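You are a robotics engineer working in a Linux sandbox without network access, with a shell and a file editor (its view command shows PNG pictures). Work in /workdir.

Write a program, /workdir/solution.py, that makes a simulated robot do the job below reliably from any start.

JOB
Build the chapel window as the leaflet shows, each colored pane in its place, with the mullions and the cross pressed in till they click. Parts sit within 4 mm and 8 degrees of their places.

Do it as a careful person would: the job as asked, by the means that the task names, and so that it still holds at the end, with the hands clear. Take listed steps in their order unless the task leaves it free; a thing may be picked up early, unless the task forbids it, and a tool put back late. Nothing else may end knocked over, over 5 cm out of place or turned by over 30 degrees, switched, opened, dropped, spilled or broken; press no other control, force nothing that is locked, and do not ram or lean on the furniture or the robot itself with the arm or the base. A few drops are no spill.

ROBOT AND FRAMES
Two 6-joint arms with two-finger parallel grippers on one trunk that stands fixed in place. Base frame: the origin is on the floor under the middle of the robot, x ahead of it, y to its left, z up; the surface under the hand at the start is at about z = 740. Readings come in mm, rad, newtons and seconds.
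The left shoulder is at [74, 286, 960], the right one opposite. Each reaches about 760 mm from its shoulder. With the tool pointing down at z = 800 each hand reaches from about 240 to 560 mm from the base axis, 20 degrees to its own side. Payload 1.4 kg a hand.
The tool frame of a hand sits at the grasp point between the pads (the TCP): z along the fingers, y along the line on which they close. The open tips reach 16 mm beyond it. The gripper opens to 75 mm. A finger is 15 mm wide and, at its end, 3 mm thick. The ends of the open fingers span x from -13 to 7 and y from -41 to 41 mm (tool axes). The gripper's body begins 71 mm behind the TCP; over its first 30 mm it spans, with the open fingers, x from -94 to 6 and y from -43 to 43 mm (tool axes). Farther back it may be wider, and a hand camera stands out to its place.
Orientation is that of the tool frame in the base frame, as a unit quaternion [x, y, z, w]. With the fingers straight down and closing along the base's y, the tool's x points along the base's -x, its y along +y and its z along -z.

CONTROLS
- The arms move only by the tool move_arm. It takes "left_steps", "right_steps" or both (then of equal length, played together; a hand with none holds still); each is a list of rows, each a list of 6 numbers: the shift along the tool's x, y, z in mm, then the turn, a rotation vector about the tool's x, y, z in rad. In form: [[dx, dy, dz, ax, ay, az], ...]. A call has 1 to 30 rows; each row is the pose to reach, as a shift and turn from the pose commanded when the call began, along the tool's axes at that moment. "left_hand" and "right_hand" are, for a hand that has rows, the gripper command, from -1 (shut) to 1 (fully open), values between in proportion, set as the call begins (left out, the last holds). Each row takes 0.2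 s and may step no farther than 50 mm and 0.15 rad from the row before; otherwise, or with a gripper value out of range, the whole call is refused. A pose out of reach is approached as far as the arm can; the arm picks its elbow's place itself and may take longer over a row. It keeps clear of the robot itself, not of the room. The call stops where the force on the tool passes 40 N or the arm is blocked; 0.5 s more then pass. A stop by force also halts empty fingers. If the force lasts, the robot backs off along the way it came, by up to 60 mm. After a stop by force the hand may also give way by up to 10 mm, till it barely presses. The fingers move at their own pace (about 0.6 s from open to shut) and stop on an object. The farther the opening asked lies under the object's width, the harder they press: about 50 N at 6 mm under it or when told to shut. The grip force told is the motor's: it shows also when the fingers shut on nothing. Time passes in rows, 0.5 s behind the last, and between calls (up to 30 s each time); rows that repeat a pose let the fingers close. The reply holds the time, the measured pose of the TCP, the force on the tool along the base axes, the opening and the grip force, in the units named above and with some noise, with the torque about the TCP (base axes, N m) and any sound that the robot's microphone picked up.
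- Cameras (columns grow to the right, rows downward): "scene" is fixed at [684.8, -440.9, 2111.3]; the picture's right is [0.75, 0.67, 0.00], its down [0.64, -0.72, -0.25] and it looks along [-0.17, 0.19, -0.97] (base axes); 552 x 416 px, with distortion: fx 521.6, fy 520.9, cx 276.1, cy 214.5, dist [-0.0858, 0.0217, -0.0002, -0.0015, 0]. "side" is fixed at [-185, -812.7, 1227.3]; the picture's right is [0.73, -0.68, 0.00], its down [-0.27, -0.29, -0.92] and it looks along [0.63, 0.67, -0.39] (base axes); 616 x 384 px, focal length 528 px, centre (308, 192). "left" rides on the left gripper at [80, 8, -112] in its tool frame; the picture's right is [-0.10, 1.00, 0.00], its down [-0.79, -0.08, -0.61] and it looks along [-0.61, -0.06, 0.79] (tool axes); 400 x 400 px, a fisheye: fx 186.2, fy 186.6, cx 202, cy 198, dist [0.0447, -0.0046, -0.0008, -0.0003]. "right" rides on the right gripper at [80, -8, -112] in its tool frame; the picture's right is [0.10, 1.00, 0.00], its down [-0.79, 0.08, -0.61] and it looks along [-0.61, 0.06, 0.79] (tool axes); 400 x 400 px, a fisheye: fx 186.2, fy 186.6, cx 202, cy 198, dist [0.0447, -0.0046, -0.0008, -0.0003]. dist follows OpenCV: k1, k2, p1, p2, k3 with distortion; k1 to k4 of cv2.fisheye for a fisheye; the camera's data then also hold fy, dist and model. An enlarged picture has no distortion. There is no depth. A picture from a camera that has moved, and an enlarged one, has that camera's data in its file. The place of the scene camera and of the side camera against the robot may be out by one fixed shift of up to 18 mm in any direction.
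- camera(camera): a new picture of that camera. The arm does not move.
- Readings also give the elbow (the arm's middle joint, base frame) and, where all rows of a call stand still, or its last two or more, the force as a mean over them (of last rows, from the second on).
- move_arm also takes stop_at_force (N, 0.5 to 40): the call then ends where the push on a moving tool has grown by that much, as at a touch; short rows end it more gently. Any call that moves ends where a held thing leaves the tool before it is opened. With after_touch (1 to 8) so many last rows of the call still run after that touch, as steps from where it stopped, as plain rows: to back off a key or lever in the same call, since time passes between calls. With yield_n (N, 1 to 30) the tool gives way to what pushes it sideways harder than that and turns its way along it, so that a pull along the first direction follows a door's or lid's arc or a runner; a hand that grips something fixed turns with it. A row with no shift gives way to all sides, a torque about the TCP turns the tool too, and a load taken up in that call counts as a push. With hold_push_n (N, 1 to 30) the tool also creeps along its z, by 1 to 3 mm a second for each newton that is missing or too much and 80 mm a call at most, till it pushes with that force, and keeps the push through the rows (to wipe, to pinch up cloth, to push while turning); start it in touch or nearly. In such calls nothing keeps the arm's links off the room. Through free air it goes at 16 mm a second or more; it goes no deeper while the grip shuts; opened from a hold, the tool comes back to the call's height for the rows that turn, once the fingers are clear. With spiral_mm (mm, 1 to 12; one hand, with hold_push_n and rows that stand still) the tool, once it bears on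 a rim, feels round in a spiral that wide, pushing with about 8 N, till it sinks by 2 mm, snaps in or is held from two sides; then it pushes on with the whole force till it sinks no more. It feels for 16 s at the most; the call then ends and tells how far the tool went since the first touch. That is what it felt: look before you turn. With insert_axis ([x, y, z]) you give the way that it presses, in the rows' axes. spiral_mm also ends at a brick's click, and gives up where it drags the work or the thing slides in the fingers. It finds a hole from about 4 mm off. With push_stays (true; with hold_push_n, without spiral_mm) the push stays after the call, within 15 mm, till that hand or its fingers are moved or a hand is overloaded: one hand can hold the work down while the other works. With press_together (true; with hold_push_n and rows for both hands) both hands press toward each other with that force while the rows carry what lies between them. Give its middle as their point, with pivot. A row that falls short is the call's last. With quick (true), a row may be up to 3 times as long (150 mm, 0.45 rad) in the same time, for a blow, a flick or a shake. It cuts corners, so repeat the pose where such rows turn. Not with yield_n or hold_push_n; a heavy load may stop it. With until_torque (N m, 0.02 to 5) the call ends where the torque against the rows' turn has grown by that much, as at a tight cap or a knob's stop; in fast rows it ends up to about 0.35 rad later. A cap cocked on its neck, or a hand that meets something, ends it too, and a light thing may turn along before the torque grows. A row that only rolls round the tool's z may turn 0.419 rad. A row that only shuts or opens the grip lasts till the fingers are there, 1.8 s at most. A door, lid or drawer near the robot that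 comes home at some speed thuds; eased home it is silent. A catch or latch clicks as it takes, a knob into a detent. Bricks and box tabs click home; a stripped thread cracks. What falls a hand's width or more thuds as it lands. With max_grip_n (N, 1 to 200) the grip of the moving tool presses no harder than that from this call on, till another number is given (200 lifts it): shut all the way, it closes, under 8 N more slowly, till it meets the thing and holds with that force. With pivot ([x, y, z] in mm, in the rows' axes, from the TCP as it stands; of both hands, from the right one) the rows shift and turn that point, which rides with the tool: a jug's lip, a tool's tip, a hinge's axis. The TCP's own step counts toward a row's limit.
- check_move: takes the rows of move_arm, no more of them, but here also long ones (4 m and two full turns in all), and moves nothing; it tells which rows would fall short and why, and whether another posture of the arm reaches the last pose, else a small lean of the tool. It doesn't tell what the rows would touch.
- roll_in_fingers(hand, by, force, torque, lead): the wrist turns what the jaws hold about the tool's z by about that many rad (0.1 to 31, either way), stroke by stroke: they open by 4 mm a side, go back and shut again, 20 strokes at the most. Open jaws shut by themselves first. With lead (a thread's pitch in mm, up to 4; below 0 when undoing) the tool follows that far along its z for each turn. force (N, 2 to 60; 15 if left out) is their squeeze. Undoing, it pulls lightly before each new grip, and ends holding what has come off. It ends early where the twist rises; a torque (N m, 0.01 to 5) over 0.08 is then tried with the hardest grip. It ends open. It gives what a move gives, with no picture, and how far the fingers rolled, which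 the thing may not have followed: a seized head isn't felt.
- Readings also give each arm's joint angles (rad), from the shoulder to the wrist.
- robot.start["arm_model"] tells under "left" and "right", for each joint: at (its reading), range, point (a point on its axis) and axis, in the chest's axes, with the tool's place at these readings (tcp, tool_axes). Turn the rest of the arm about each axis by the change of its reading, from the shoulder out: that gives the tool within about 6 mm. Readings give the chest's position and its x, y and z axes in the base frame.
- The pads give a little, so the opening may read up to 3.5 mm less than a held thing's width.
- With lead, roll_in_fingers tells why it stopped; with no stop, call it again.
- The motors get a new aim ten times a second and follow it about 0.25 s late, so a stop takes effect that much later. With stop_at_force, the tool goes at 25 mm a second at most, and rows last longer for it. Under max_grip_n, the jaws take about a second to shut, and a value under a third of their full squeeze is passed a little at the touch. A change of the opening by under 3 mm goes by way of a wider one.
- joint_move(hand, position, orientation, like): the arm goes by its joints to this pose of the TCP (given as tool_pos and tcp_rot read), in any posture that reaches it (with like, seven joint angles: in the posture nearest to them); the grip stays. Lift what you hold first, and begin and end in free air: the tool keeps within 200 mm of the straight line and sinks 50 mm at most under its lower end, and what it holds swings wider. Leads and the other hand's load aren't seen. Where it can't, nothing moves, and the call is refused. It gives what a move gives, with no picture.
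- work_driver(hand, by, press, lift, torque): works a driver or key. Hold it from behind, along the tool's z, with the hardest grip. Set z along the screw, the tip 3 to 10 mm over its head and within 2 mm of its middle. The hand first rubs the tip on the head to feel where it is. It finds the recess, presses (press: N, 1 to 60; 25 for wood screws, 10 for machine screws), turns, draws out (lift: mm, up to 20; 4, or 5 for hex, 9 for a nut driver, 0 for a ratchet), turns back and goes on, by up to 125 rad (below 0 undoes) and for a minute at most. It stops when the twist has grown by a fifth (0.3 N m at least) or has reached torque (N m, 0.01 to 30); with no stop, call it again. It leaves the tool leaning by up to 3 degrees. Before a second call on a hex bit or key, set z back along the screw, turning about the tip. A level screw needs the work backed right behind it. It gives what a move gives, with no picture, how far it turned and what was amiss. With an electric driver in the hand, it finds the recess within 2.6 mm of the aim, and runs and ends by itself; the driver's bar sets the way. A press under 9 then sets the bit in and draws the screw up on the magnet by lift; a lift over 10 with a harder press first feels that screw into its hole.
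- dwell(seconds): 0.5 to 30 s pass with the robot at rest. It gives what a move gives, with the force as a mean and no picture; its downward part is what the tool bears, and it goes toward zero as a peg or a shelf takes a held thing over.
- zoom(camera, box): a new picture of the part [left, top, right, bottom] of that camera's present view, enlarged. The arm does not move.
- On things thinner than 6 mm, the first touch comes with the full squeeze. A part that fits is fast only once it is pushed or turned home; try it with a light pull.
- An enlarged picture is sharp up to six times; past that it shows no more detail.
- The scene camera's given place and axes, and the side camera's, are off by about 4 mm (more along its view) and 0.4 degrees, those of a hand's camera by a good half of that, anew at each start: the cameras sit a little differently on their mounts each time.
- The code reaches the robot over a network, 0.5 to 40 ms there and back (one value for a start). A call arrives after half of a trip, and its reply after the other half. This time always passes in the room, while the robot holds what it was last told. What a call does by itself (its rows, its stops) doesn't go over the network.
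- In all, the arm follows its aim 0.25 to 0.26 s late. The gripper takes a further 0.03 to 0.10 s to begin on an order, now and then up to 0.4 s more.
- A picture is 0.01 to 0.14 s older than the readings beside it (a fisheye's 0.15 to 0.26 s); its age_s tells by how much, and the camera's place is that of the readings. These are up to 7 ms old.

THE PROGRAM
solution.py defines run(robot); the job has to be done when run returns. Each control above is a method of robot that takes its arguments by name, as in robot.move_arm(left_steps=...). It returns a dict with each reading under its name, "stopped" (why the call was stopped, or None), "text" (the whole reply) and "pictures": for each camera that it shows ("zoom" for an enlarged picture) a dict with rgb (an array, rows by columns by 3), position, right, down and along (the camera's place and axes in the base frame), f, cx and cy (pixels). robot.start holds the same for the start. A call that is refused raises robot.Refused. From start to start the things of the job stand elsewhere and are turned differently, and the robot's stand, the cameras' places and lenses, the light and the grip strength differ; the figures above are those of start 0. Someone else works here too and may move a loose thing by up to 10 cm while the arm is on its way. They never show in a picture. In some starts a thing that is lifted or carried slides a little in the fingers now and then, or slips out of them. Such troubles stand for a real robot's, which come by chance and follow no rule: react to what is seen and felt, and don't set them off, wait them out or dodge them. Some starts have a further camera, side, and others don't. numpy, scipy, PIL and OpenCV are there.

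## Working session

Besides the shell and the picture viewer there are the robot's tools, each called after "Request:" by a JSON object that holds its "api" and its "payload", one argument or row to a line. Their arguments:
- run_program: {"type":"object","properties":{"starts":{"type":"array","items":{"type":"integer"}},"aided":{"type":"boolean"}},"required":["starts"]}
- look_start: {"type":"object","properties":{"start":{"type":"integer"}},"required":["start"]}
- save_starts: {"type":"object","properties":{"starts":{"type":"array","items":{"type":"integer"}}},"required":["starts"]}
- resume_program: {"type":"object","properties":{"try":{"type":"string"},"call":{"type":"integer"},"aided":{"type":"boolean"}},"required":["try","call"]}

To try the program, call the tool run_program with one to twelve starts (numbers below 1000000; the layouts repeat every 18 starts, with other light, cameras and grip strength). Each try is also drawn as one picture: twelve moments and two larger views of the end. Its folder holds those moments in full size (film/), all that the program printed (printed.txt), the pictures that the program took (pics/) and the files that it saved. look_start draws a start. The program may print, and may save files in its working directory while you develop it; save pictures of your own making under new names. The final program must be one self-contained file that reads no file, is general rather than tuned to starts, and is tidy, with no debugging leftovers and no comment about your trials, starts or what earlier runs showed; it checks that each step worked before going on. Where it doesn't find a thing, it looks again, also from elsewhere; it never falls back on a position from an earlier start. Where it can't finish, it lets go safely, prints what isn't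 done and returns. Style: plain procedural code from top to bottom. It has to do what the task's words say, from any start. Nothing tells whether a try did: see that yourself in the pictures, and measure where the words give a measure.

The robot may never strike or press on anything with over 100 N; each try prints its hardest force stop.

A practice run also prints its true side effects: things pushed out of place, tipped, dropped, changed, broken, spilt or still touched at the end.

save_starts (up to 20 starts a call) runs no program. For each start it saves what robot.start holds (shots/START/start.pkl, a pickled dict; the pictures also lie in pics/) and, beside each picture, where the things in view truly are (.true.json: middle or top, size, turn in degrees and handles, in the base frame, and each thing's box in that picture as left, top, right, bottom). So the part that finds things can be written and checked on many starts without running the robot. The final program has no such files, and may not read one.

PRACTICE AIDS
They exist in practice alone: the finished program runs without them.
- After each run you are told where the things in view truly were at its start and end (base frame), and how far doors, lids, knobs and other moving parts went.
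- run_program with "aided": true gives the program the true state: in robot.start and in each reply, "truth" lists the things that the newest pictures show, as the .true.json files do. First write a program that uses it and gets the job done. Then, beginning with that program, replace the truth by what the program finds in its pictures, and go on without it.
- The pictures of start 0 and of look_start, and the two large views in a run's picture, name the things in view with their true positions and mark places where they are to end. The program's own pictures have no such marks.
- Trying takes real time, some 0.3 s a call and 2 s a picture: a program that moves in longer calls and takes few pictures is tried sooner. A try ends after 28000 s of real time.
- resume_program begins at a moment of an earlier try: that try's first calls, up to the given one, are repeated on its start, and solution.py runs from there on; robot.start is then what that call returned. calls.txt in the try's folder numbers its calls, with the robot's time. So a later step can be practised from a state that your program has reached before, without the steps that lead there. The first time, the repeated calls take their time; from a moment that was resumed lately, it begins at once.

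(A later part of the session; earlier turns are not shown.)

```bash
cd /workdir && cat src/p4_move.py src/p7_job.py
```

```text
# ---------------------------------------------------------------- moving the arms

LAG = np.array([7.0, 27.5, 18.5, 22.0, 16.3, 12.7]) / 1000
SAG = np.array([0.0, -4.0, -3.0, 0.0, 0.0, 0.0]) / 1000
PLAY = np.array([4.5, 1.6, 0.0, 0.0, 3.0, 2.3]) / 1000
STIFFNESS = np.array([80, 80, 80, 10, 10, 10]) * 1000.0
JOINT_CHOICES = np.array(list(itertools.product((0, 1), repeat=6)))
arms = {}
belief = SimpleNamespace(slots={}, cover=np.zeros((0, 0)), latched=0)


class Trouble(Exception):
    """A step did not work out."""


def read_joints(reply, hand):
    """The joint angles as read, sharpened by the finer reading of the tool's place."""
    joints = np.delete(reply[hand + "_joint angles"], 2)
    place = tool_at(hand, joints)[:3, 3]
    slopes = jacobian(hand, joints, place)[:3]
    return joints + slopes.T @ np.linalg.solve(slopes @ slopes.T + 125 ** 2 * np.eye(3), reply[hand + "_tool_pos"] - place)


def make_arm(robot, hand):
    joints = read_joints(robot.start, hand)
    camera = make_view(hand, robot.start["pictures"][hand])["pose"]
    return SimpleNamespace(robot=robot, hand=hand, aim=joints, adrift=True, link=joints, offset=np.zeros(6),
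                           lag=LAG.copy(), sag=SAG.copy(), mount=inverse(tool_at(hand, joints)) @ camera,
                           held=None, grip=None)


def follow_arm(arm):
    """Put the model of the hand, and what it holds, where the arm truly is."""
    arm.joints = arm.link + arm.offset
    arm.tool = tool_at(arm.hand, arm.joints)
    for part, side in (("palm", 0), ("finger+", 1), ("finger-", -1)):
        things[f"{arm.hand} {part}"] = {"shape": part, "pose": arm.tool @ shift(y=side * arm.opening / 2),
                                        "base": arm.hand}
    if arm.held:
        things[arm.held]["pose"] = arm.tool @ arm.grip


def note(reply):
    for hand, arm in arms.items():
        arm.read = read_joints(reply, hand)
        arm.link = np.clip(arm.link, arm.read - PLAY, arm.read + PLAY)
        arm.opening, arm.force = reply[hand + "_opening"], np.array(reply[hand + "_ft_force"])
        follow_arm(arm)
    sounds = str(reply.get("heard", ""))
    belief.latched += sounds.count("snap") - sounds.count("pop")
    return reply


def effort(hand, path):
    """How many rows of move_arm each leg of a path of joint angles takes."""
    poses = tool_at(hand, path)
    steps = step_between(poses[:-1], poses[1:])
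    return np.maximum(length(steps[:, :3]) / 40, length(steps[:, 3:]) / 0.09)


def send(arm, aims, **options):
    """Command one set of joint angles after another."""
    aims = np.vstack([arm.aim, np.clip(aims, LOWEST, HIGHEST)])
    aims = np.vstack([np.linspace(a, b, int(rows) + 2)[1:] for a, b, rows in zip(aims, aims[1:], effort(arm.hand, aims))])
    for first in range(0, len(aims), 30):
        rows = step_between(tool_at(arm.hand, arm.aim), tool_at(arm.hand, aims[first:first + 30]))
        reply = note(arm.robot.move_arm(**{arm.hand + "_steps": rows.tolist()}, **options))
        arm.aim = aims[first:first + 30][-1]
        if reply["stopped"] or any("out of reach" in key for key in reply):
            arm.aim, arm.adrift = arm.read, True
            raise Trouble(f"the {arm.hand} arm stopped: {reply['stopped'] or 'out of reach'}")


def resync(arm):
    """After a stop the commanded pose is unknown: set it anew, in free air."""
    if arm.adrift:
        pose = tool_at(arm.hand, arm.read)
        note(arm.robot.joint_move(hand=arm.hand, position=pose[:3, 3].tolist(),
                                  orientation=Rotation.from_matrix(pose[:3, :3]).as_quat().tolist(),
                                  like=np.insert(arm.read, 2, 0).tolist()))
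        arm.aim, arm.adrift = joints_for(arm.hand, pose), False


def bearing(arm, push=0.0):
    """What the soft joints must be told beyond their angles, to bear what is held and push it down."""
    if not arm.held:
        return arm.sag
    thing = things[arm.held]
    lift = WEIGHTS.get(thing["shape"], 0.0) - push
    return arm.sag + jacobian(arm.hand, arm.joints, thing["pose"][:3, 3])[2] * lift / STIFFNESS


def drive(arm, path, push=0.0, learn=False, **options):
    """Go along true joint angles, leading each joint by the friction that holds it back."""
    if np.isnan(path).any():
        raise Trouble(f"the {arm.hand} arm does not reach")
    place, way, aims = arm.link, np.zeros(6), []
    for goal in np.array(path) - arm.offset:
        moves = abs(goal - place) > 0.0005
        way, place = np.where(moves, np.sign(goal - place), way), np.where(moves, goal, place)
        aims.append(np.where(way, place + way * (arm.lag + PLAY), arm.read))
    first_way = np.sign(aims[0] - arm.read)
    rest = np.where(way, place + way * PLAY, arm.read)
    take_up = arm.read + 0.8 * first_way * arm.lag
    send(arm, np.array([take_up, *aims, aims[-1], aims[-1], rest]) + bearing(arm, push), **options)
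    if learn:
        short = np.clip(rest - arm.read, -0.008, 0.008) * abs(way)
        arm.lag = np.clip(arm.lag + 0.25 * short * way, 0.6 * LAG, 1.6 * LAG)
        arm.sag = arm.sag + 0.25 * short


def eased(hand, corners, pace=1.0):
    """Joint angles along a path with corners, starting and ending gently."""
    fine = np.vstack([np.linspace(a, b, 8, endpoint=False) for a, b in zip(corners, corners[1:])] + [corners[-1]])
    done = np.r_[0, np.cumsum(effort(hand, fine) + 1e-9)]
    parts = np.linspace(0, np.pi, int(1.6 * done[-1] / pace) + 5)[1:]
    return np.stack([np.interp(done[-1] * (1 - np.cos(parts)) / 2, done, column) for column in fine.T], -1)


def slide(arm, goal, pace=0.4):
    """Take the tool to a pose in a straight line."""
    step = step_between(arm.tool, goal)
    corners = joints_for(arm.hand, np.array([arm.tool @ from_step(step * part) for part in np.linspace(0, 1, 7)]))
    if np.isnan(corners).any():
        raise Trouble(f"the {arm.hand} arm does not reach")
    drive(arm, eased(arm.hand, corners, pace))


def settle(arm, goal, tip, within, turn_within=0.012, learn=True):
    """Nudge a few joints at a time till a point of the tool (tip, in its frame) is where the goal puts it."""
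    scale = np.repeat([1 / within, 1 / turn_within], 3) * [1, 1, 0.5, 1, 1, 1]
    for _ in range(8):
        here, there = apply(arm.tool, [tip])[0], apply(goal, [tip])[0]
        miss = np.r_[there - here, Rotation.from_matrix(goal[:3, :3] @ arm.tool[:3, :3].T).as_rotvec()] * scale
        if max(length(miss[:3]), length(miss[3:])) < 1:
            return
        slopes = (jacobian(arm.hand, arm.joints, here) * scale[:, None]) * JOINT_CHOICES[1:, None]
        nudges = np.linalg.pinv(slopes) @ miss
        left = length(miss - np.einsum("kij,kj->ki", slopes, nudges)) ** 2 + (slopes ** 2).sum((1, 2)) * 0.0012 ** 2
        drive(arm, arm.joints + np.linspace(0, 1, 4)[1:, None] * nudges[left.argmin()], learn=learn)


def relax(arm):
    """Rock the aims within the joints' friction, so that the hand stops bearing on what it touches."""
    send(arm, arm.read + arm.sag + np.outer([1, 1, -1, -1, 0.6, -0.6, 0], 0.9 * arm.lag))


def finger_order(arm, opening):
    return {} if opening is None else {arm.hand + "_hand": float(np.clip(opening / 37.5 - 1, -1, 1))}


def set_fingers(arm, opening):
    send(arm, [arm.aim] * 4, **finger_order(arm, opening))


# ---------------------------------------------------------------- handling a part

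def outline_of(name):
    return apply(things[name]["pose"], SHAPES[things[name]["shape"]]["points"])


def inspect(arm, name):
    """Look at a part that stands ahead of the hand."""
    view, base = picture(arm), things[name]["base"]
    if not sight(arm, base, [view]):
        raise Trouble(f"the {base} is not where it was")
    if base != name and not refit(name, [view], things[name]["pose"] @ shift(z=8), [(0.8, 0.6, 0.1, 0.02, 0.01, 0.02)]):
        raise Trouble(f"{name} is not in the {base}")


def check_grip(arm, views):
    """See how the held part sits in the fingers: it may have slid or swung between the pads."""
    if not refit(arm.held, views, arm.tool @ shift(z=5), [(1, 1, 1, 0.02, 0.02, 0.02), (5, 1, 6, 0.02, 0.06, 0.02)]):
        raise Trouble(f"{arm.held} is not seen in the hand")
    arm.grip = inverse(arm.tool) @ things[arm.held]["pose"]


def grab(move):
    arm, name = move.arm, move.name

    def goal(rise=0.0):
        return shift(z=rise) @ things[name]["pose"] @ move.grasp

    above = outline_of(name)[:, 2].max() - apply(goal(), [(6, 0, 16)])[0, 2] + 18
    travel(arm, joints_for(arm.hand, goal(above)), min(75, move.width + 14))
    inspect(arm, name)
    settle(arm, goal(above - 5), TIPS, 2.5, 0.03)
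    slide(arm, goal(3))
    settle(arm, goal(), TIPS, 1.0, 0.02)
    set_fingers(arm, 0)
    say("closed", arm.opening, step_between(goal(), arm.tool))
    if not -4.5 < arm.opening - move.width < 3:
        raise Trouble(f"the fingers did not close on {name}")
    arm.held, arm.grip = name, shift(y=step_between(goal(), arm.tool)[1]) @ inverse(arm.tool) @ things[name]["pose"]
    things[name]["base"] = arm.hand


def pick(move):
    grab(move)
    slide(move.arm, shift(z=45) @ move.arm.tool)
    check_grip(move.arm, [picture(move.arm)])


def press_home(arm, catches):
    """Push the held part straight down till so many catches have been heard to take."""
    for push in (2, 4, 6, 9, 12, 16, 20, 24):
        if belief.latched >= catches:
            break
        drive(arm, [joints_for(arm.hand, shift(z=-1.5) @ arm.tool)], push)
        say("push", push, arm.force, belief.latched)
    relax(arm)
    say("relaxed", arm.force, belief.latched)


def let_go(move):
    arm, name, place = move.arm, move.name, move.place
    arm.held = None
    things[name].update(base="plinth", pose=place_pose(place) @ move.twist)
    set_fingers(arm, move.width + 10)
    slide(arm, shift(z=50) @ arm.tool)
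    view = picture(arm)
    sight(arm, "plinth", [view])
    before = things[name]["pose"]
    refit(name, [view, close_up(arm, view, outline_of(name))], before, [(1, 1, 3, 0.02, 0.02, 0.02)])
    say("placed", name, step_between(before, things[name]["pose"]), "latched", belief.latched)
    things[name]["pose"] = before


def put(move):
    arm, name, place = move.arm, move.name, move.place

    def goal(rise):
        return place_pose(place, rise) @ move.twist @ inverse(arm.grip)

    def miss():
        return apply(inverse(place_pose(place) @ move.twist) @ things[name]["pose"], [foot])[0] - foot

    def foot_in_tool():
        return apply(arm.grip, [foot])[0]

    def look():
        view = picture(arm)
        mouth = apply(place_pose(place, place.entry), circle(place.span, 0, corners=8))
        views = [view, close_up(arm, view, np.vstack([mouth, apply(things[name]["pose"], [foot])]))]
        check_grip(arm, views)
        if not sight(arm, "plinth", views):
            raise Trouble("the plinth is not where it was")
        say("look", miss() - [0, 0, place.entry])

    foot = apply(inverse(move.twist), [(0, 0, 0)])[0]
    asides = (-40, 40) if kind_of(name) == "gable" and move.width == 30 else (0,)
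    hovers = joints_for(arm.hand, goal(place.entry + 25) @ shift(y=np.array(asides)))
    travel(arm, hovers[leeway(hovers).argmax()])
    look()
    for attempt in range(4):
        settle(arm, goal(place.entry + 8), foot_in_tool(), 2.5, 0.03)
        look()
        settle(arm, goal(place.entry + 2), foot_in_tool(), 0.7, 0.015)
        say("over", miss() - [0, 0, place.entry], arm.force)
        if place.release > place.entry:
            break
        for depth in (-2.0, -5.0):
            slide(arm, goal(max(place.entry + depth, -0.5)))
            say("at", depth, miss() - [0, 0, place.entry], arm.force)
        if miss()[2] < place.entry - 2.5:
            break
    else:
        raise Trouble(f"{name} does not go in")
    if place.catches:
        slide(arm, goal(0))
        say("down", miss(), arm.force)
        press_home(arm, place.catches)
    let_go(move)


def reseat(name, place, catches):
    """Take hold of a part that sits in its place, and press it home again."""
    move = plan_move(name, things[name]["pose"], place)
    say("reseat", name, move.cost)
    if np.isfinite(move.cost):
        move.twist = np.eye(4)
        grab(move)
        press_home(move.arm, catches)
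        let_go(move)


TIPS = (0, 0, 10)
RECESS_DEPTH, SOCKET_DEPTH, GABLE_DEPTH, BOSS_DEPTH = 6.0, 16.0, 11.0, 12.0
MULLION_TOP = PLINTH_TOP - SOCKET_DEPTH + MULLION_LENGTH


def leaflet():
    """The leaflet's steps in their order: the shape of the part, and its place."""
    def place(x, y, z, entry, span, release=0.0, catches=0, on="plinth"):
        return SimpleNamespace(on=on, pose=shift(x, y, z), entry=entry, span=span, release=release, catches=catches)

    window = SOCKETS[0][1]
    steps = [("light", place(x, y, PLINTH_TOP - RECESS_DEPTH, RECESS_DEPTH, 25)) for x, y in RECESSES]
    steps += [("mullion", place(x, y, PLINTH_TOP - SOCKET_DEPTH, SOCKET_DEPTH, 25, catches=k + 1))
              for k, (x, y) in enumerate(SOCKETS)]
    for row, paints in enumerate(PANE_ROWS):
        z = PLINTH_TOP + row * PANE_HEIGHT
        steps += [(paint + " pane", place(x, window, z, MULLION_TOP - z, 42, release=MULLION_TOP - z + 2))
                  for x, paint in zip((-64, 0, 64), paints)]
    steps.append(("gable", place(0, window, MULLION_TOP - GABLE_DEPTH, GABLE_DEPTH, 110)))
    steps.append(("cross", place(0, 0, GABLE_TOP - BOSS_DEPTH, BOSS_DEPTH, 22, catches=5, on="gable")))
    return steps
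```

```bash
cd /workdir && cat src/p1_arm.py src/p2_shapes.py src/p5_plan.py
```

```text
"""Build the chapel window: tea lights, mullions, three rows of panes, gable, cross.

Every part is found in the pictures by fitting a model of its edges. The camera on the hand then
guides the hand to the part and the part to its place. Lengths are in mm, angles in rad, and
poses are 4 x 4 matrices in the base frame.
"""
import itertools
from types import SimpleNamespace

import cv2
import numpy as np
from scipy.optimize import linear_sum_assignment
from scipy.spatial import ConvexHull
from scipy.spatial.transform import Rotation

X, Y, Z = 0, 1, 2
DEG = np.pi / 180
TABLE = 740.0


# ---------------------------------------------------------------- poses

def shift(x=0.0, y=0.0, z=0.0):
    x, y, z = np.broadcast_arrays(x, y, z)
    pose = np.tile(np.eye(4), x.shape + (1, 1))
    pose[..., :3, 3] = np.stack([x, y, z], -1)
    return pose


def turn(axis, angle):
    i, j = (axis + 1) % 3, (axis + 2) % 3
    pose = np.tile(np.eye(4), np.shape(angle) + (1, 1))
    pose[..., i, i] = pose[..., j, j] = np.cos(angle)
    pose[..., j, i] = np.sin(angle)
    pose[..., i, j] = -np.sin(angle)
    return pose


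def inverse(pose):
    return np.linalg.inv(pose)


def apply(pose, points):
    return np.asarray(points, float) @ pose[..., :3, :3].swapaxes(-1, -2) + pose[..., None, :3, 3]


def from_step(step):
    """The pose for a shift and a rotation vector."""
    pose = shift(*step[:3])
    pose[:3, :3] = Rotation.from_rotvec(step[3:]).as_matrix()
    return pose


def step_between(first, second):
    """Shift and rotation vector from one pose to another, along the axes of the first."""
    pose = inverse(first) @ second
    return np.concatenate([pose[..., :3, 3], Rotation.from_matrix(pose[..., :3, :3]).as_rotvec()], -1)


def length(vectors):
    return np.linalg.norm(vectors, axis=-1)


def unit(vectors):
    return vectors / (length(vectors)[..., None] + 1e-12)


def heading(pose):
    return np.arctan2(pose[1, 0], pose[0, 0])


def on_table(x, y, yaw):
    return shift(x, y, TABLE) @ turn(Z, yaw)


# ---------------------------------------------------------------- the arms' geometry

SIDE = {"left": 1.0, "right": -1.0}
OTHER = {"left": "right", "right": "left"}
LOWEST = np.array([-2.583, -1.536, 0.035, -1.536, 0.035, -2.059])
HIGHEST = np.array([3.019, 2.059, 3.054, 1.536, 3.107, 2.059])
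DOWN = turn(Y, np.pi)
WRIST = np.array([-44.0, 0.0, -166.3])


def links(hand, joints):
    """The frames of the six joints and of the tool."""
    s, q = SIDE[hand], np.moveaxis(joints, -1, 0)
    steps = [shift(60, 300 * s, 960) @ turn(Z, -s * q[0]),
             shift(x=20) @ turn(Y, q[1]),
             shift(z=264) @ turn(Y, q[2] - np.pi / 2),
             shift(245, 0, 60) @ turn(Y, q[3] - np.pi / 2),
             shift(z=-74) @ turn(X, s * (q[4] - np.pi / 2)),
             turn(Z, s * q[5]),
             DOWN @ shift(*-WRIST)]
    return list(itertools.accumulate(steps, np.matmul))


def tool_at(hand, joints):
    return links(hand, joints)[-1]


def jacobian(hand, joints, point):
    """How a point that rides on the tool shifts and turns with each joint."""
    s, frames = SIDE[hand], links(hand, joints)
    axes = np.array([f[:3, k] for f, k in zip(frames, (Z, Y, Y, Y, X, Z))])
    axes *= np.array([-s, 1, 1, 1, s, s])[:, None]
    origins = np.array([f[:3, 3] for f in frames[:6]])
    return np.vstack([np.cross(axes, point - origins).T, axes.T])


def joints_for(hand, pose):
    """The joint angles for a tool pose, NaN where it is out of reach."""
    s = SIDE[hand]
    wrist = apply(pose, [WRIST])[..., 0, :] - [60, 300 * s, 960]
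    swing = np.arctan2(wrist[..., 1], wrist[..., 0])
    local = turn(Z, -swing) @ pose
    pitch = np.arctan2(-local[..., 2, 2], local[..., 0, 2])
    out = length(wrist[..., :2]) - 20 - 74 * np.cos(pitch)
    up = wrist[..., 2] + 74 * np.sin(pitch)
    forearm = np.hypot(245, 60)
    cosine = (out ** 2 + up ** 2 - 264 ** 2 - forearm ** 2) / (2 * 264 * forearm)
    bend = np.arccos(np.where(abs(cosine) <= 1, cosine, np.nan))
    shoulder = np.arctan2(out, up) - np.arctan2(forearm * np.sin(bend), 264 + forearm * cosine)
    elbow = bend + np.arctan2(60, 245)
    rest = turn(Y, np.pi / 2 - pitch) @ local @ DOWN
    return np.stack([-s * swing, shoulder, elbow, pitch - shoulder - elbow + np.pi / 2,
                     np.pi / 2 + s * np.arctan2(-rest[..., 1, 2], rest[..., 2, 2]),
                     s * np.arctan2(-rest[..., 0, 1], rest[..., 0, 0])], -1)


def leeway(joints):
    """The least angle left to a joint's end, a stretched elbow or a folded wrist."""
    room = np.minimum(joints - LOWEST, HIGHEST - joints).min(-1)
    room = np.minimum(room, 0.5 * (joints[..., 2] - 0.5))
    return np.nan_to_num(np.minimum(room, 1.25 - abs(joints[..., 4] - np.pi / 2)), nan=-1.0)


# ---------------------------------------------------------------- shapes

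OUTLINE, RIM, LIP = 0, 1, 2


def solid(points, paint, faint=False):
    """A convex solid with its planes and edges. A faint one hides things but is not looked for."""
    points = np.array(points, float)
    planes = ConvexHull(points).equations
    planes = planes[~np.triu(length(planes[:, None] - planes) < 1e-3, 1).any(0)]
    lies_on = abs(points @ planes[:, :3].T + planes[:, 3]) < 0.01
    edges = []
    for a, b in itertools.combinations(range(len(planes)), 2):
        ends = points[lies_on[:, a] & lies_on[:, b]]
        if len(ends) > 1 and not faint:
            order = np.argsort(ends @ np.cross(planes[a, :3], planes[b, :3]))
            edges.append((ends[order[0]], ends[order[-1]], planes[a, :3], planes[b, :3], OUTLINE, paint))
    return {"points": points, "planes": planes, "edges": edges, "paint": paint}


def rectangle(wide, deep, z, x=0.0, y=0.0):
    return np.array([[x + a * wide / 2, y + b * deep / 2, z] for a, b in ((1, 1), (-1, 1), (-1, -1), (1, -1))])


def circle(radius, z, x=0.0, y=0.0, corners=24):
    angles = np.arange(corners) * 2 * np.pi / corners
    return np.stack([x + radius * np.cos(angles), y + radius * np.sin(angles), 0 * angles + z], -1)


def block(wide, deep, bottom, top, paint, x=0.0, y=0.0, faint=False):
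    return solid([*rectangle(wide, deep, bottom, x, y), *rectangle(wide, deep, top, x, y)], paint, faint)


def slab(wide, deep, height, paint, chamfer=1.0):
    """A block with its upper and lower edges broken."""
    rings = [(chamfer, 0), (0, chamfer), (0, height - chamfer), (chamfer, height)]
    return solid([p for inset, z in rings for p in rectangle(wide - 2 * inset, deep - 2 * inset, z)], paint)


def hole(outer, inner, paint):
    """The edges of a hole: its lip on the surface, and its rim below the chamfer."""
    up, edges = np.array([0, 0, 1.0]), []
    for a, b, c, d in zip(outer, np.roll(outer, -1, 0), inner, np.roll(inner, -1, 0)):
        chamfer, wall = unit(np.cross(b - a, c - a)), unit(np.cross(up, b - a))
        edges += [(a, b, up, chamfer, LIP, paint), (c, d, chamfer, wall, RIM, paint)]
    return edges


def shape(solids, holes=(), spacing=1.5):
    """Solids and holes, with points spread along all of their edges."""
    rows = []
    for a, b, first, second, kind, paint in [e for s in solids for e in s["edges"]] + sum(holes, []):
        count = max(1, int(length(b - a) / spacing))
        for part in (np.arange(count) + 0.5) / count:
            rows.append((a + (b - a) * part, unit(b - a), first, second, kind, paint,
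                         min(part, 1 - part) * length(b - a) if length(b - a) > 6 else 3.0))
    keys = ("at", "along", "first", "second", "kind", "paint", "from_end")
    return {"solids": solids, "points": np.vstack([s["points"] for s in solids]),
            "edges": {key: np.array([row[k] for row in rows]) for k, key in enumerate(keys)}}


PLINTH_TOP = 24.0
SOCKETS = [(x, -28.0) for x in (-96, -32, 32, 96)]
RECESSES = [(-50.0, 30.0), (50.0, 30.0)]
RACK_SOCKETS = [(x, 0.0) for x in (-84, -28, 28, 84)]
PANE_SLOTS = [(x, y) for y in (-70, 0, 70) for x in (-75, 0, 75)]
PANE_ROWS = [("green", "red", "green"), ("blue", "yellow", "blue"), ("purple", "white", "purple")]
PANE_PAINTS = ("green", "red", "blue", "yellow", "purple", "white")
RACK_FLOOR = 6.0
MULLION_LENGTH = 149.0
PANE_HEIGHT = 40.0
GABLE_TOP = 70.0


def socket(wide, deep, z, x, y, paint, chamfer=1.1):
    return hole(rectangle(wide + 2 * chamfer, deep + 2 * chamfer, z, x, y),
                rectangle(wide, deep, z - chamfer, x, y), paint)


def mullion_shape():
    solids = []
    for side in (1, -1):
        rings = [(13.0, 3.1, 7.5, 0.0), (16.0, 3.1, 9.0, 1.5), (16.0, 3.1, 9.0, 143.0), (13.0, 4.9, 7.5, 149.0)]
        solids.append(solid([p for wide, inner, outer, z in rings
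                             for p in rectangle(wide, outer - inner, z, y=side * (inner + outer) / 2)], "brown"))
    return shape(solids + [block(6, 12, 1, 145, "brown", faint=True)])


def gable_shape():
    arch = [(110, 0), (110, 18), (90, 31), (62, 43), (33, 51.5), (0, 58.5)]
    body = solid([(a * x, b * 15, z) for x, z in arch for a in (1, -1) for b in (1, -1) if x or a > 0], "brown")
    return shape([body, block(28, 28, 50, GABLE_TOP, "brown")], [socket(10.7, 10.7, GABLE_TOP, 0, 0, "brown", 1.4)])


def finger_shape(side):
    """A finger whose pad lies in the plane y = 0."""
    rings = [[(x, side * y, z) for x in (6, inner) for y in (0, thick)]
             for z, inner, thick in ((15.6, -7.4, 1.9), (-12, -27, 6.6), (-50, -53, 22.3), (-71, -70, 24))]
    return shape([solid(rings[k] + rings[k + 1], "black", faint=k == 2) for k in range(3)])


SHAPES = {
    "plinth": shape([slab(250, 125, PLINTH_TOP, "wood")],
                    [socket(16.7, 18.7, PLINTH_TOP, x, y, "wood") for x, y in SOCKETS]
                    + [hole(circle(21.5, PLINTH_TOP, x, y), circle(20.45, PLINTH_TOP - 1.2, x, y), "wood")
                       for x, y in RECESSES]),
    "mullion rack": shape([slab(220, 60, 26, "wood")], [socket(19.2, 21.2, 26, x, y, "wood") for x, y in RACK_SOCKETS]),
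    "pane rack": shape([slab(235, 190, 22, "wood")]),
    "holder": shape([slab(56, 56, 16, "wood")]),
    "light": shape([solid([*circle(18.5, 0), *circle(19, 0.5), *circle(19, 16), *circle(18, 17)], "white"),
                    block(8, 8, 17, 36, "flame", faint=True)]),
    "mullion": mullion_shape(),
    "gable": gable_shape(),
    "cross": shape([block(10, 10, 0, 66, "gold"), block(38, 9.9, 41, 51, "gold")], spacing=1.0),
    "stand": shape([block(421, 192, 0, 3, "white"),
                    solid([*rectangle(421, 3, 0, y=-94.5), *rectangle(421, 3, 270, y=54)], "white"),
                    solid([*rectangle(260, 180, 0), *rectangle(260, 2, 225, y=32)], "white", faint=True)], spacing=5),
    "shelf": shape([block(245, 860, 780, 850, "black", x=45, faint=True),
                    block(70, 70, 850, 1700, "black", x=-45, faint=True),
                    block(140, 140, 0, 780, "black", faint=True),
                    *(block(110, 110, 850, 1000, "black", x=60, y=y, faint=True) for y in (-300, 300))]),
    "finger+": finger_shape(1),
    "finger-": finger_shape(-1),
    "palm": shape([block(100, 110, -170, -68, "black", x=-44, faint=True)]),
    **{paint + " pane": shape([block(56, 5, 0, PANE_HEIGHT, paint)]) for paint in (*PANE_PAINTS, "tinted")},
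}
WEIGHTS = {"gable": 1.5, "mullion": 0.2, "light": 0.15}


# ---------------------------------------------------------------- planning

PARKED = np.array([-1.25, 0.0, 1.3, 1.2, 1.57, 0.0])
FINGER_BALLS = [(x, side * thick, z, radius, side)
                for z, inner, count, thick, radius in [(14.5, -7.5, 3, 1.5, 1.5), (8, -12, 4, 2, 2.5), (2, -16, 4, 2.5, 3.5),
                                                       (-5, -21, 5, 3, 4.5), (-13, -25, 5, 4, 6), (-23, -31, 4, 6, 9),
                                                       (-35, -38, 4, 9, 13), (-52, -52, 3, 13, 18)]
                for x in np.linspace(inner, 6 - thick, count) for side in (1, -1)]
BODY_BALLS = [(x, y, -94, 32, 0) for x in (-72, -44, -16) for y in (-28, 0, 28)] + [
    (-44, 0, -130, 42, 0), (-44, 0, -166, 45, 0), (80, 0, -112, 30, 0), (50, 0, -125, 22, 0), (20, 0, -135, 22, 0)]
BALLS = np.array(FINGER_BALLS + BODY_BALLS)


def kind_of(name):
    return things[name]["shape"].split()[-1]


def gaps(centres, radii, ignore):
    """How far balls are from the table and the known things, up to 40 mm."""
    radii = np.broadcast_to(radii, centres.shape[:-1])
    room = np.minimum(centres[..., 2] - TABLE - radii, 40)
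    for name, thing in things.items():
        if name not in ignore and thing["base"] not in ignore:
            form = SHAPES[thing["shape"]]
            corners = apply(thing["pose"], form["points"])
            near = np.maximum(corners.min(0) - centres, centres - corners.max(0)).max(-1) - radii < room
            local = apply(inverse(thing["pose"]), centres[near])
            for part in form["solids"]:
                outside = (local @ part["planes"][:, :3].T + part["planes"][:, 3]).max(-1, initial=-1e3)
                room[near] = np.minimum(room[near], outside - radii[near])
    return room


def clearance(hand, joints, opening, load=np.zeros((0, 3)), ignore=()):
    """The room round hand, forearm and load (points in the tool's frame) for each set of joint angles."""
    frames = links(hand, joints)
    on_tool = np.vstack([BALLS[:, :3] + BALLS[:, 4:] * [0, opening / 2, 0], load])
    forearm = [(x, 0, 60) for x in (65, 125, 185, 245)]
    centres = np.concatenate([apply(frames[-1], on_tool), apply(frames[2], forearm)], -2)
    return gaps(centres, np.r_[BALLS[:, 3], np.zeros(len(load)), [45] * 4], [*SIDE, *ignore]).min(-1)


def load_of(arm):
    if not arm.held:
        return np.zeros((0, 3))
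    points = SHAPES[things[arm.held]["shape"]]["edges"]["at"]
    return apply(arm.grip, points[::1 + len(points) // 70])


def route(arm, goal):
    """Corners of a path of joint angles that keeps clear, and rather high."""
    start, best, least = arm.joints, None, np.inf
    ends = clearance(arm.hand, np.array([start, goal]), arm.opening, load_of(arm))
    for scatter in (0.0, 0.1, 0.2, 0.35, 0.5, 0.5, 0.7, 0.7):
        parts = np.sort(chance.beta(0.6, 0.6, (40, 2, 1)), 1)
        vias = start + (goal - start) * parts + chance.normal(size=(40, 2, 6)) * scatter
        rises = chance.uniform(0, 150, (40, 1)) * (np.arange(40) > 0)[:, None]
        vias = joints_for(arm.hand, shift(z=rises) @ tool_at(arm.hand, vias))
        for via in vias[leeway(vias).min(1) > 0][:20]:
            corners = np.array([start, *via, goal])
            rows = effort(arm.hand, corners)
            if rows.sum() > least:
                continue
            path = np.vstack([np.linspace(a, b, int(2 * n) + 3) for a, b, n in zip(corners, corners[1:], rows)])
            tools = tool_at(arm.hand, path)
            way = np.r_[0, np.cumsum(length(np.diff(tools[:, :3, 3], axis=0)))]
            wanted = np.minimum(22, np.minimum(ends[0] - 2 + 0.15 * way, ends[1] - 2 + 0.15 * (way[-1] - way)))
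            room = clearance(arm.hand, path, arm.opening, load_of(arm))
            lowest = apply(tools, np.vstack([[0, 0, 16], load_of(arm)]))[..., 2].min(1)
            cost = rows.sum() * (1 + ramp(lowest, 915, 800).mean() + ramp(room, 40, 15).mean())
            if (room > wanted).all() and cost < least:
                best, least = corners, cost
        if best is not None:
            return best
    raise Trouble(f"there is no free way for the {arm.hand} arm")


def travel(arm, goal, opening=None):
    """Go to joint angles through free air, with the other arm out of the way."""
    other = arms[OTHER[arm.hand]]
    if goal is not PARKED and abs(other.joints - PARKED).max() > 0.2:
        travel(other, PARKED)
    resync(arm)
    drive(arm, eased(arm.hand, route(arm, goal)), **finger_order(arm, opening))
    doubt(arm.hand, [0.003] * 6)


def viewpoint(arm, point, distance, swing=0.0):
    """Joint angles from which the hand's camera sees a point past the fingers, and their cost."""
    ahead = np.arctan2(point[1] - 300 * SIDE[arm.hand], point[0] - 60)
    yaw, tilt, far = (np.mgrid[-60:61:20, -20:51:10, 0:121:40].reshape(3, -1).T * [DEG, DEG, 1]).T
    poses = (shift(*point) @ turn(Z, ahead + yaw) @ turn(Y, -tilt) @ DOWN @ turn(Y, -16 * DEG)
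             @ shift(z=-distance - far) @ turn(Y, 16 * DEG) @ shift(*-arm.mount[:3, 3]))
    joints = joints_for(arm.hand, poses)
    cost = abs(yaw - swing) + abs(tilt - 15 * DEG) + far / 80 + 3 * ramp(leeway(joints), 0.3, 0.05)
    rows = np.flatnonzero(leeway(joints) > 0.05)
    cost[leeway(joints) <= 0.05] = np.inf
    cost[rows[clearance(arm.hand, joints[rows], arm.opening) < 30]] = np.inf
    return joints[cost.argmin()], cost.min()


# For each kind of part, the ways to hold it: the turn of the closing line from the part's y, the
# width, how low the finger tips go, where they stop if the part lies, the pad's height, and a cost.
GRIPS = {"light": [(0, 38, 7.5, 8, 10, 0.0)],
         "mullion": [(90, 16, 119, 9, 30, 0.0), (0, 18, 119, 8, 30, 0.15), (90, 16, 139, 0, 10, 1.0)],
         "pane": [(90, 56, 20, 2.5, 20, 0.0), (0, 5, 20, 0, 20, 0.3)],
         "gable": [(90, 28, 58, 8, 12, 0.0), (0, 30, 35, 0, 25, 1.2)],
         "cross": [(0, 10, 38, 0, 28, 0.0), (90, 38, 39, 5, 12, 0.1)]}
HALF_TURNS = turn(Z, np.array([0, np.pi]))
SYMMETRIES = {"light": turn(Z, np.arange(0, 360, 20) * DEG), "mullion": HALF_TURNS, "gable": HALF_TURNS,
              "cross": HALF_TURNS,
              "pane": np.concatenate([HALF_TURNS, HALF_TURNS @ shift(z=PANE_HEIGHT) @ turn(X, np.pi)])}


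def grasps_for(yaw, width, floor, far_side, pad, cost):
    """Tool poses in the part's frame for one way to hold it, with their costs."""
    tilt = np.arange(-130, 131, 8) * DEG + 2 * DEG
    upright = np.clip(pad / 2 * np.tan(np.clip(tilt - 20 * DEG, -1, 1)), -8, 8)
    lying = np.sign(tilt) * (far_side - 1 - 6.7 * abs(np.cos(tilt)))
    wanted = np.r_[abs(tilt) < 100 * DEG, (abs(tilt) > 40 * DEG) & (far_side > 0)]
    tilt, across, extra = np.tile(tilt, 2)[wanted], np.r_[upright, lying][wanted], np.repeat([0, 0.8], len(tilt))[wanted]
    poses = (turn(Z, yaw * DEG) @ shift(across, 0, floor + 6.7 * abs(np.sin(tilt))) @ turn(Y, -tilt) @ DOWN
             @ shift(0.7, 0, -15.6))
    return poses, cost + extra + abs(tilt - 22 * DEG) + 3 * ramp(tilt, 0, -40 * DEG)


def working_costs(arm, tools, opening, rise):
    """How awkward it is to work at tool poses and straight above them; infinite where it can't be done."""
    joints = joints_for(arm.hand, shift(z=np.array([0, 0.3, 1])[:, None, None] * rise) @ tools)
    room = leeway(joints - arm.offset).min(0)
    costs = np.where(room > 0.05, 1.5 * ramp(room, 0.35, 0.05) ** 2, np.inf)
    costs[room > 0.05] += np.where(clearance(arm.hand, joints[:, room > 0.05], opening).min(0) > 0.2, 0, np.inf)
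    return costs


def height_of(name, pose):
    return np.ptp(apply(pose, SHAPES[things[name]["shape"]]["points"])[:, 2])


def plan_move(name, start, place):
    """The best arm and grasp that take a part from a pose to a place, if any will do."""
    best, turns = SimpleNamespace(cost=np.inf), SYMMETRIES[kind_of(name)][:, None]
    at_rest, end = things[name]["pose"], place_pose(place, place.release)
    for arm, grip in itertools.product(arms.values(), GRIPS[kind_of(name)]):
        grasps, costs = grasps_for(*grip)
        things[name]["pose"] = start
        taking = working_costs(arm, start @ turns @ grasps, min(75, grip[1] + 14), 55)
        things[name]["pose"] = end
        leaving = working_costs(arm, end @ turns @ grasps, grip[1] + 10, 55) if np.isfinite(taking).any() else taking
        costs = costs + taking.min(0) + leaving.min(0)
        k = costs.argmin()
        if costs[k] < best.cost:
            first, second = turns[taking[:, k].argmin(), 0], turns[leaving[:, k].argmin(), 0]
            best = SimpleNamespace(cost=costs[k], name=name, arm=arm, width=grip[1], grasp=first @ grasps[k],
                                   place=place, twist=second @ inverse(first))
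    things[name]["pose"] = at_rest
    return best


def place_pose(place, rise=0.0):
    return shift(z=rise) @ (things[place.on]["pose"] if place.on else np.eye(4)) @ place.pose
```

```bash
cd /workdir && cat src/p3_vision.py
```

```text
# ---------------------------------------------------------------- pictures

TABLE_TINT = np.array([-0.135, -0.085])
PAINTS = {"wood": (67, 16, 0.22, 0.7), "brown": (39, 14, 0.22, 0.9), "gold": (76, 14, 0.7, 9.0),
          "yellow": (82, 14, 0.7, 9.0), "red": (0, 20, 0.7, 9.0), "green": (140, 28, 0.4, 9.0),
          "blue": (-134, 25, 0.45, 9.0), "purple": (-58, 28, 0.35, 9.0), "table": (-148, 35, 0.085, 0.35)}
things = {}
casts = {}
chance = np.random.default_rng(0)


def tints(rgb):
    logs = np.log(rgb.astype(np.float32) + 6)
    return np.stack([logs[..., 0] - logs[..., 1], logs[..., 1] - logs[..., 2]], -1)


def make_view(camera, picture):
    pose = shift(*picture["position"])
    pose[:3, :3] = Rotation.from_matrix(np.array([picture[k] for k in ("right", "down", "along")]).T).as_matrix()
    return {"camera": camera, "pose": pose, "rgb": picture["rgb"].astype(np.float32), "maps": {},
            "focal": np.array([picture["f"], picture.get("fy", picture["f"])]),
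            "centre": np.array([picture["cx"], picture["cy"]]),
            "fisheye": picture.get("model") == "fisheye", "dist": picture.get("dist", [0.0] * 5)}


def project(view, points):
    local = (np.asarray(points) - view["pose"][:3, 3]) @ view["pose"][:3, :3]
    k = view["dist"]
    if view["fisheye"]:
        angle = np.arctan2(length(local[..., :2]), local[..., 2])[..., None]
        flat = unit(local[..., :2]) * angle * np.polyval([k[3], k[2], k[1], k[0], 1], angle ** 2)
    else:
        flat = local[..., :2] / np.maximum(local[..., 2:], 1.0)
        r2 = np.minimum(length(flat) ** 2, 2.0)[..., None]
        skew = np.array([k[3], k[2]])
        flat = flat * (np.polyval([k[4], k[1], k[0], 1], r2) + 2 * (flat @ skew)[..., None]) + r2 * skew
    return flat * view["focal"] + view["centre"] - 0.5


def in_picture(view, pixels, border=4):
    size = np.array(view["rgb"].shape[1::-1])
    inside = ((pixels > border) & (pixels < size - 1 - border)).all(-1)
    return inside & (length(pixels - size / 2) < 0.53 * size[0] - border) if view["fisheye"] else inside


def sample(image, pixels):
    """The image's values at an array of pixels, rows by columns by 2."""
    return cv2.remap(image, pixels.astype(np.float32), None, cv2.INTER_LINEAR, borderMode=cv2.BORDER_REPLICATE)


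def learn_cast(view):
    """Take the camera's colour cast from the pale blue table."""
    x, y = np.mgrid[230:620:6, -400:450:6].reshape(2, -1)
    pixels = project(view, np.stack([x, y, 0 * x + TABLE], -1))
    colours = sample(view["rgb"], pixels[None])[0][in_picture(view, pixels)]
    tint = tints(colours)
    pale = tint[(length(tint) < 0.33) & (colours.mean(-1) > 95)]
    casts[view["camera"]] = np.percentile(pale, 30, 0) - TABLE_TINT if len(pale) > 100 else np.zeros(2)


def ramp(values, low, high):
    return np.clip((values - low) / (high - low), 0, 1)


def paint_map(view, paint):
    """How well each pixel matches a paint, from 0 to 1."""
    maps = view["maps"]
    if not maps:
        smooth = cv2.GaussianBlur(view["rgb"], (0, 0), 0.7)
        tint = tints(smooth) - casts[view["camera"]] * ramp(smooth[..., 1:], 256, 225)
        tint[..., 0] = np.where((smooth[..., 0] > 246) & (tint[..., 1] > 0.15),
                                np.maximum(tint[..., 0], 0.45 * tint[..., 1]), tint[..., 0])
        maps.update(hue=np.arctan2(tint[..., 1], tint[..., 0]) / DEG, depth=length(tint),
                    light=np.log(view["rgb"].mean(-1) + 6))
    if paint not in maps:
        if paint == "white":
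            shaded = 0.14 * ramp(maps["light"], 5.35, 5.1)
            match = (ramp(maps["depth"] - shaded, 0.18, 0.11) * ramp(maps["light"], 4.0, 4.4)
                     * (1 - paint_map(view, "table")))
        elif paint == "tinted":
            match = np.max([paint_map(view, one) for one in PANE_PAINTS], 0)
        elif paint == "black":
            match = ramp(maps["depth"], 0.26, 0.16) * ramp(maps["light"], 4.7, 4.3)
        else:
            hue, width, low, high = PAINTS[paint]
            match = (ramp(abs((maps["hue"] - hue + 180) % 360 - 180), 1.3 * width, 0.7 * width)
                     * ramp(maps["depth"], 0.7 * low, 1.15 * low) * ramp(maps["depth"], 1.2 * high, 0.85 * high))
        maps[paint] = match.astype(np.float32)
    return maps[paint]


# ---------------------------------------------------------------- fitting shapes to pictures

def first_hits(origin, ends, among=None):
    """For rays from a point: where each first meets a known thing (1 at its end), and the paint there."""
    nearest, paints = np.full(len(ends), np.inf), np.full(len(ends), "", "U8")
    rays = unit(ends - origin)
    for thing in things.values() if among is None else among:
        back = inverse(thing["pose"])
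        start = apply(back, [origin])[0]
        for part in SHAPES[thing["shape"]]["solids"]:
            middle = (part["points"].min(0) + part["points"].max(0)) / 2
            towards = thing["pose"][:3, :3] @ (middle - start)
            near = np.flatnonzero(length(np.cross(rays, towards)) < length(part["points"] - middle).max())
            slope = (apply(back, ends[near]) - start) @ part["planes"][:, :3].T + 1e-12
            crossing = -(part["planes"][:, :3] @ start + part["planes"][:, 3]) / slope
            enter = np.where(slope < 0, crossing, -np.inf).max(1)
            hit = (enter < np.where(slope > 0, crossing, np.inf).min(1)) & (enter > 0) & (enter < nearest[near])
            nearest[near[hit]], paints[near[hit]] = enter[hit], part["paint"]
    return nearest, paints


def pick_rows(table, rows):
    return {key: column[rows] for key, column in table.items()}


def visible_edges(view, names, most=500):
    """Points on those edges of the named things that the view should show."""
    eye, tables = view["pose"][:3, 3], []
    for name in names:
        edges, pose = dict(SHAPES[things[name]["shape"]]["edges"]), things[name]["pose"]
        edges["at"] = apply(pose, edges["at"])
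        edges.update({key: edges[key] @ pose[:3, :3].T for key in ("along", "first", "second")})
        tables.append(edges)
    edges = {key: np.concatenate([table[key] for table in tables]) for key in tables[0]}
    ray = unit(edges["at"] - eye)
    first, second = ((ray * edges[key]).sum(-1) < 0 for key in ("first", "second"))
    sharp = (edges["first"] * edges["second"]).sum(-1) < 0.75
    wanted = np.choose(edges["kind"], [(first != second) | (first & sharp), first, first & ~second])
    edges["crease"] = (edges["kind"] == OUTLINE) & first & second
    outward = unit(np.cross(edges["along"], ray))
    lean = edges["second"] + edges["first"] * np.where(first & second, -1, 1)[:, None]
    edges["outward"] = outward * np.sign((outward * lean).sum(-1))[:, None]
    pixels = project(view, edges["at"])
    tangent = project(view, edges["at"] + edges["along"] * 0.1) - pixels
    across = project(view, edges["at"] + edges["outward"] * 0.1) - pixels
    normal = unit(tangent[:, ::-1] * [1, -1])
    edges["normal"] = normal * np.sign((normal * across).sum(-1))[:, None]
    edges["scale"] = abs((normal * across).sum(-1)) * 10 + 1e-6
    wanted &= in_picture(view, pixels) & (edges["from_end"] * length(tangent) * 10 > 1.2)
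    rows = np.flatnonzero(wanted)
    cells = np.c_[pixels[rows] // 3, (edges["normal"][rows] * 1.2).round(), edges["crease"][rows]]
    rows = rows[np.sort(np.unique(cells, axis=0, return_index=True)[1])]
    edges = pick_rows(edges, rows[::1 + len(rows) // (2 * most)])
    aside = edges["outward"] * (2.5 / edges["scale"])[:, None]
    slack = np.where(edges["kind"] == OUTLINE, 0.4, 5.0) / length(edges["at"] - eye)
    free = first_hits(eye, edges["at"])[0] > 1 - slack
    for side in (-1, 1):
        reach, paints = first_hits(eye, edges["at"] + side * aside)
        free &= (reach > 1 - slack - 3 * length(aside) / length(edges["at"] - eye)) | (paints == edges["paint"]) & (side < 0)
    edges["crease"] |= (edges["kind"] == OUTLINE) & (paints == edges["paint"])
    edges["channel"] = np.where(edges["kind"] == OUTLINE, edges["paint"], "light")
    rows = np.flatnonzero(free)
    return pick_rows(edges, rows[::1 + len(rows) // most])


def correction(twist, centre):
    return shift(*centre) @ from_step(twist) @ shift(*-centre)


def pixel_slopes(view, points, centre):
    """How the pixels of points move when the points shift, and turn about a centre."""
    pixels = project(view, points)
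    moves = [np.broadcast_to(axis, points.shape) for axis in np.eye(3)]
    moves += [np.cross(axis, points - centre) for axis in np.eye(3)]
    sizes = [0.1] * 3 + [0.001] * 3
    return pixels, np.stack([(project(view, points + m * s) - pixels) / s for m, s in zip(moves, sizes)], -1)


def outline_slope(view, channel, blur):
    """The gradient of a paint's map, scaled to about 1 at a clean outline."""
    if (channel, blur) not in view["maps"]:
        paint_map(view, "table")
        smooth = cv2.GaussianBlur(paint_map(view, channel), (0, 0), blur)
        slope = np.dstack(np.gradient(smooth)[::-1]) * 2.5 * blur
        view["maps"][channel, blur] = (slope / np.maximum(1, length(slope))[..., None]).astype(np.float32)
    return view["maps"][channel, blur]


def rough_fit(view, edges, centre, spread):
    """Search widely for the move, in units of the spread, that lays outlines on their paints."""
    rows = np.flatnonzero(~edges["crease"])
    edges = pick_rows(edges, rows[::1 + len(rows) // 250])
    if len(rows) < 10:
        return np.zeros(spread.shape[1])
    pixels, slopes = pixel_slopes(view, edges["at"], centre)
    slopes = slopes @ spread
    stiffness, axes = np.linalg.eigh(np.einsum("nia,nib->ab", slopes, slopes) / len(pixels))
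    tries = chance.normal(size=(3000, len(axes))) * 1.3
    tries[0] = 0
    for blur in (5.0, 3.5, 2.5, 1.8, 1.3):
        moved = pixels + (tries @ slopes.reshape(-1, len(axes)).T).reshape(len(tries), -1, 2)
        score = -0.008 * (tries ** 2).sum(1)
        for channel in np.unique(edges["channel"]):
            mine = edges["channel"] == channel
            slope = sample(outline_slope(view, channel, blur), moved[:, mine])
            score -= np.einsum("kni,ni->k", slope, edges["normal"][mine]) / len(pixels)
        best = tries[np.argsort(-score)[:25]]
        jitter = np.minimum(0.6, 0.4 * blur / np.sqrt(abs(stiffness) + 1e-9))
        tries = np.vstack([best, best.repeat(32, 0) + (chance.normal(size=(800, len(axes))) * jitter) @ axes.T])
    return best[0]


def edge_offsets(view, edges, pixels, reach):
    """Along each normal: how far off the likeliest edge lies, and how clear it is (0 to 1)."""
    steps = np.arange(-reach - 2, reach + 2.1, 0.5)
    line = pixels[:, None] + steps[:, None] * edges["normal"][:, None]
    beside = (edges["normal"][:, ::-1] * [1, -1])[:, None]
    colour = sum(sample(view["rgb"], line + k * beside) for k in (-1, 0, 1)) / 3
    change = colour[:, 5:-3] - colour[:, 3:-5]
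    inner, outer = np.log(colour[:, 1:-7] + 10), np.log(colour[:, 7:-1] + 10)
    match = np.zeros(line.shape[:2], np.float32)
    for paint in np.unique(edges["paint"]):
        match[edges["paint"] == paint] = sample(paint_map(view, paint), line[edges["paint"] == paint])
    gate = np.where(edges["crease"][:, None], np.minimum(match[:, :-8], match[:, 8:]),
                    (0.15 + 0.85 * match[:, :-8]) * (1 - 0.6 * match[:, 8:]))
    gate = np.where(edges["kind"][:, None] == OUTLINE, gate, (change.sum(-1) < 0) * match[:, :-8] ** 0.3)
    size = length(change)
    clarity = ramp(length(outer - inner), 0.06, 0.35) * gate
    peak = (size[:, 1:-1] >= size[:, :-2]) & (size[:, 1:-1] > size[:, 2:])
    merit = peak * (clarity * np.sqrt(size) * np.exp(-(steps[4:-4] / reach) ** 2))[:, 1:-1]
    rows, k = np.arange(len(pixels)), merit.argmax(1) + 1
    before, here, after = size[rows, k - 1], size[rows, k], size[rows, k + 1]
    offsets = steps[k + 4] + 0.25 * np.clip((after - before) / (2 * here - before - after + 1e-6), -1, 1)
    return offsets, clarity[rows, k] * (merit.max(1) > 0)


def move_things(names, move):
    for name in names:
        things[name]["pose"] = move @ things[name]["pose"]


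def fit(names, views, centre, spread, search=True):
    """Find the rigid move that lays the named things on the pictures.

    The columns of spread are the moves (shift, turn about centre) to be expected. Gives the move,
    the share of the outline that was found again, and the spread that is left.
    """
    amount, move, found, information = np.zeros(spread.shape[1]), np.eye(4), 0.0, np.eye(spread.shape[1])
    if search:
        amount = rough_fit(views[0], visible_edges(views[0], names), centre, spread)
    for count, reaches in enumerate([(4, 3, 2)] + [(6, 4, 3)] * (len(views) > 1) + [(2, 2)]):
        move = correction(spread @ amount, centre)
        move_things(names, move)
        seen = [(view, visible_edges(view, names)) for view in (views if count else views[:1])]
        move_things(names, inverse(move))
        seen = [(view, edges, apply(inverse(move), edges["at"])) for view, edges in seen if len(edges["at"]) > 5]
        if not seen:
            return np.eye(4), 0.0, spread
        for reach in reaches:
            rows = []
            for view, edges, points in seen:
                twist = spread @ amount
                pixels, slopes = pixel_slopes(view, apply(correction(twist, centre), points), centre + twist[:3])
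                offsets, clarity = edge_offsets(view, edges, pixels, reach)
                noise = np.hypot(0.3, 0.15 * edges["scale"])
                weight = clarity * np.where(edges["crease"], 0.3, 1) * min(1, 60 / len(points))
                rows.append((np.einsum("ni,nia->na", edges["normal"], slopes) @ spread, offsets, noise, weight,
                             clarity, edges["crease"]))
            slopes, offsets, noise, weight, clarity, crease = map(np.concatenate, zip(*rows))
            change = np.zeros(len(amount))
            for loose in (2 * reach, reach, 2, 2):
                trust = weight / noise ** 2 / (1 + ((offsets - slopes @ change) / (loose * noise)) ** 2) ** 2
                information = np.eye(len(amount)) + (slopes.T * trust) @ slopes
                change = np.linalg.solve(information, (slopes.T * trust) @ offsets - amount)
            amount = amount + change
            close = abs(offsets - slopes @ change) < 0.4 + 2 * noise
            found = (close & (clarity > 0.3) & ~crease).sum() / max(12, (~crease).sum())
    return correction(spread @ amount, centre), found, spread @ np.linalg.cholesky(np.linalg.inv(information))


# ---------------------------------------------------------------- searching the table

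def footprint(members, cell):
    """Probe points for a group of things at the origin: on its top, and on a ring round it."""
    points = np.vstack([apply(m["pose"], SHAPES[m["shape"]]["points"]) for m in members])
    half = int(abs(points[:, :2]).max() / cell) + 6
    x, y = np.mgrid[-half:half + 1, -half:half + 1].reshape(2, -1) * cell
    reach, paints = first_hits(np.array([0, 0, 1e6]), np.stack([x, y, 0 * x], -1), members)
    heights = np.where(np.isfinite(reach), (1 - reach) * 1e6, 0)
    inside = np.isfinite(reach).reshape(2 * half + 1, -1)
    away = cv2.distanceTransform((~inside).astype(np.uint8), cv2.DIST_L2, 3).ravel()
    layers = {}
    for paint in set(paints) & {"white", *PAINTS}:
        levels = np.where(paints == paint, (heights / (4 * cell)).round(), -1)
        share = (paints == paint).sum() ** 0.5 / sum((paints == p).sum() ** 0.5 for p in set(paints) - {""})
        for level in np.unique(levels[levels >= 0]):
            chosen = levels == level
            layers[paint, heights[chosen].mean()] = (np.c_[x, y][chosen], share / (paints == paint).sum())
    ring = (away > 1.3) & (away < 4.3)
    main = SHAPES[members[0]["shape"]]["solids"][0]["paint"]
    layers[main, 0.4 * min(points[:, 2].max(), 24) + 0.01] = (np.c_[x, y][ring], -1 / ring.sum())
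    return layers, int(half * 1.42)


def likely_places(view, members, area, yaws, count, cell=3.0):
    """The places on the table, within an area, where the picture looks most like the group."""
    layers, half = footprint(members, cell)
    x, y = np.meshgrid(np.arange(area[0], area[1], cell), np.arange(area[2], area[3], cell), indexing="ij")
    wide_x, wide_y = np.meshgrid(area[0] + np.arange(-half, len(x) + half) * cell,
                                 area[2] + np.arange(-half, x.shape[1] + half) * cell, indexing="ij")
    flats = {}
    for paint, height in layers:
        pixels = project(view, np.stack([wide_x, wide_y, 0 * wide_x + TABLE + height], -1))
        flats[paint, height] = np.where(in_picture(view, pixels, 0), sample(paint_map(view, paint), pixels), 0.3)
    best, best_yaw = np.full(x.shape, -1.0), np.zeros(x.shape)
    for yaw in yaws:
        score = 0
        for key, (probes, weight) in layers.items():
            kernel = np.zeros((2 * half + 1,) * 2, np.float32)
            np.add.at(kernel, tuple((probes @ turn(Z, yaw)[:2, :2].T / cell).round().astype(int).T + half), weight)
            score += cv2.matchTemplate(flats[key].astype(np.float32), kernel, cv2.TM_CCORR)
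        best_yaw, best = np.where(score > best, yaw, best_yaw), np.maximum(score, best)
    places = []
    for _ in range(count):
        k = np.unravel_index(best.argmax(), best.shape)
        places.append((best[k], on_table(x[k], y[k], best_yaw[k])))
        best[np.hypot(x - x[k], y - y[k]) < 0.5 * half * cell] = -1
    return places
```

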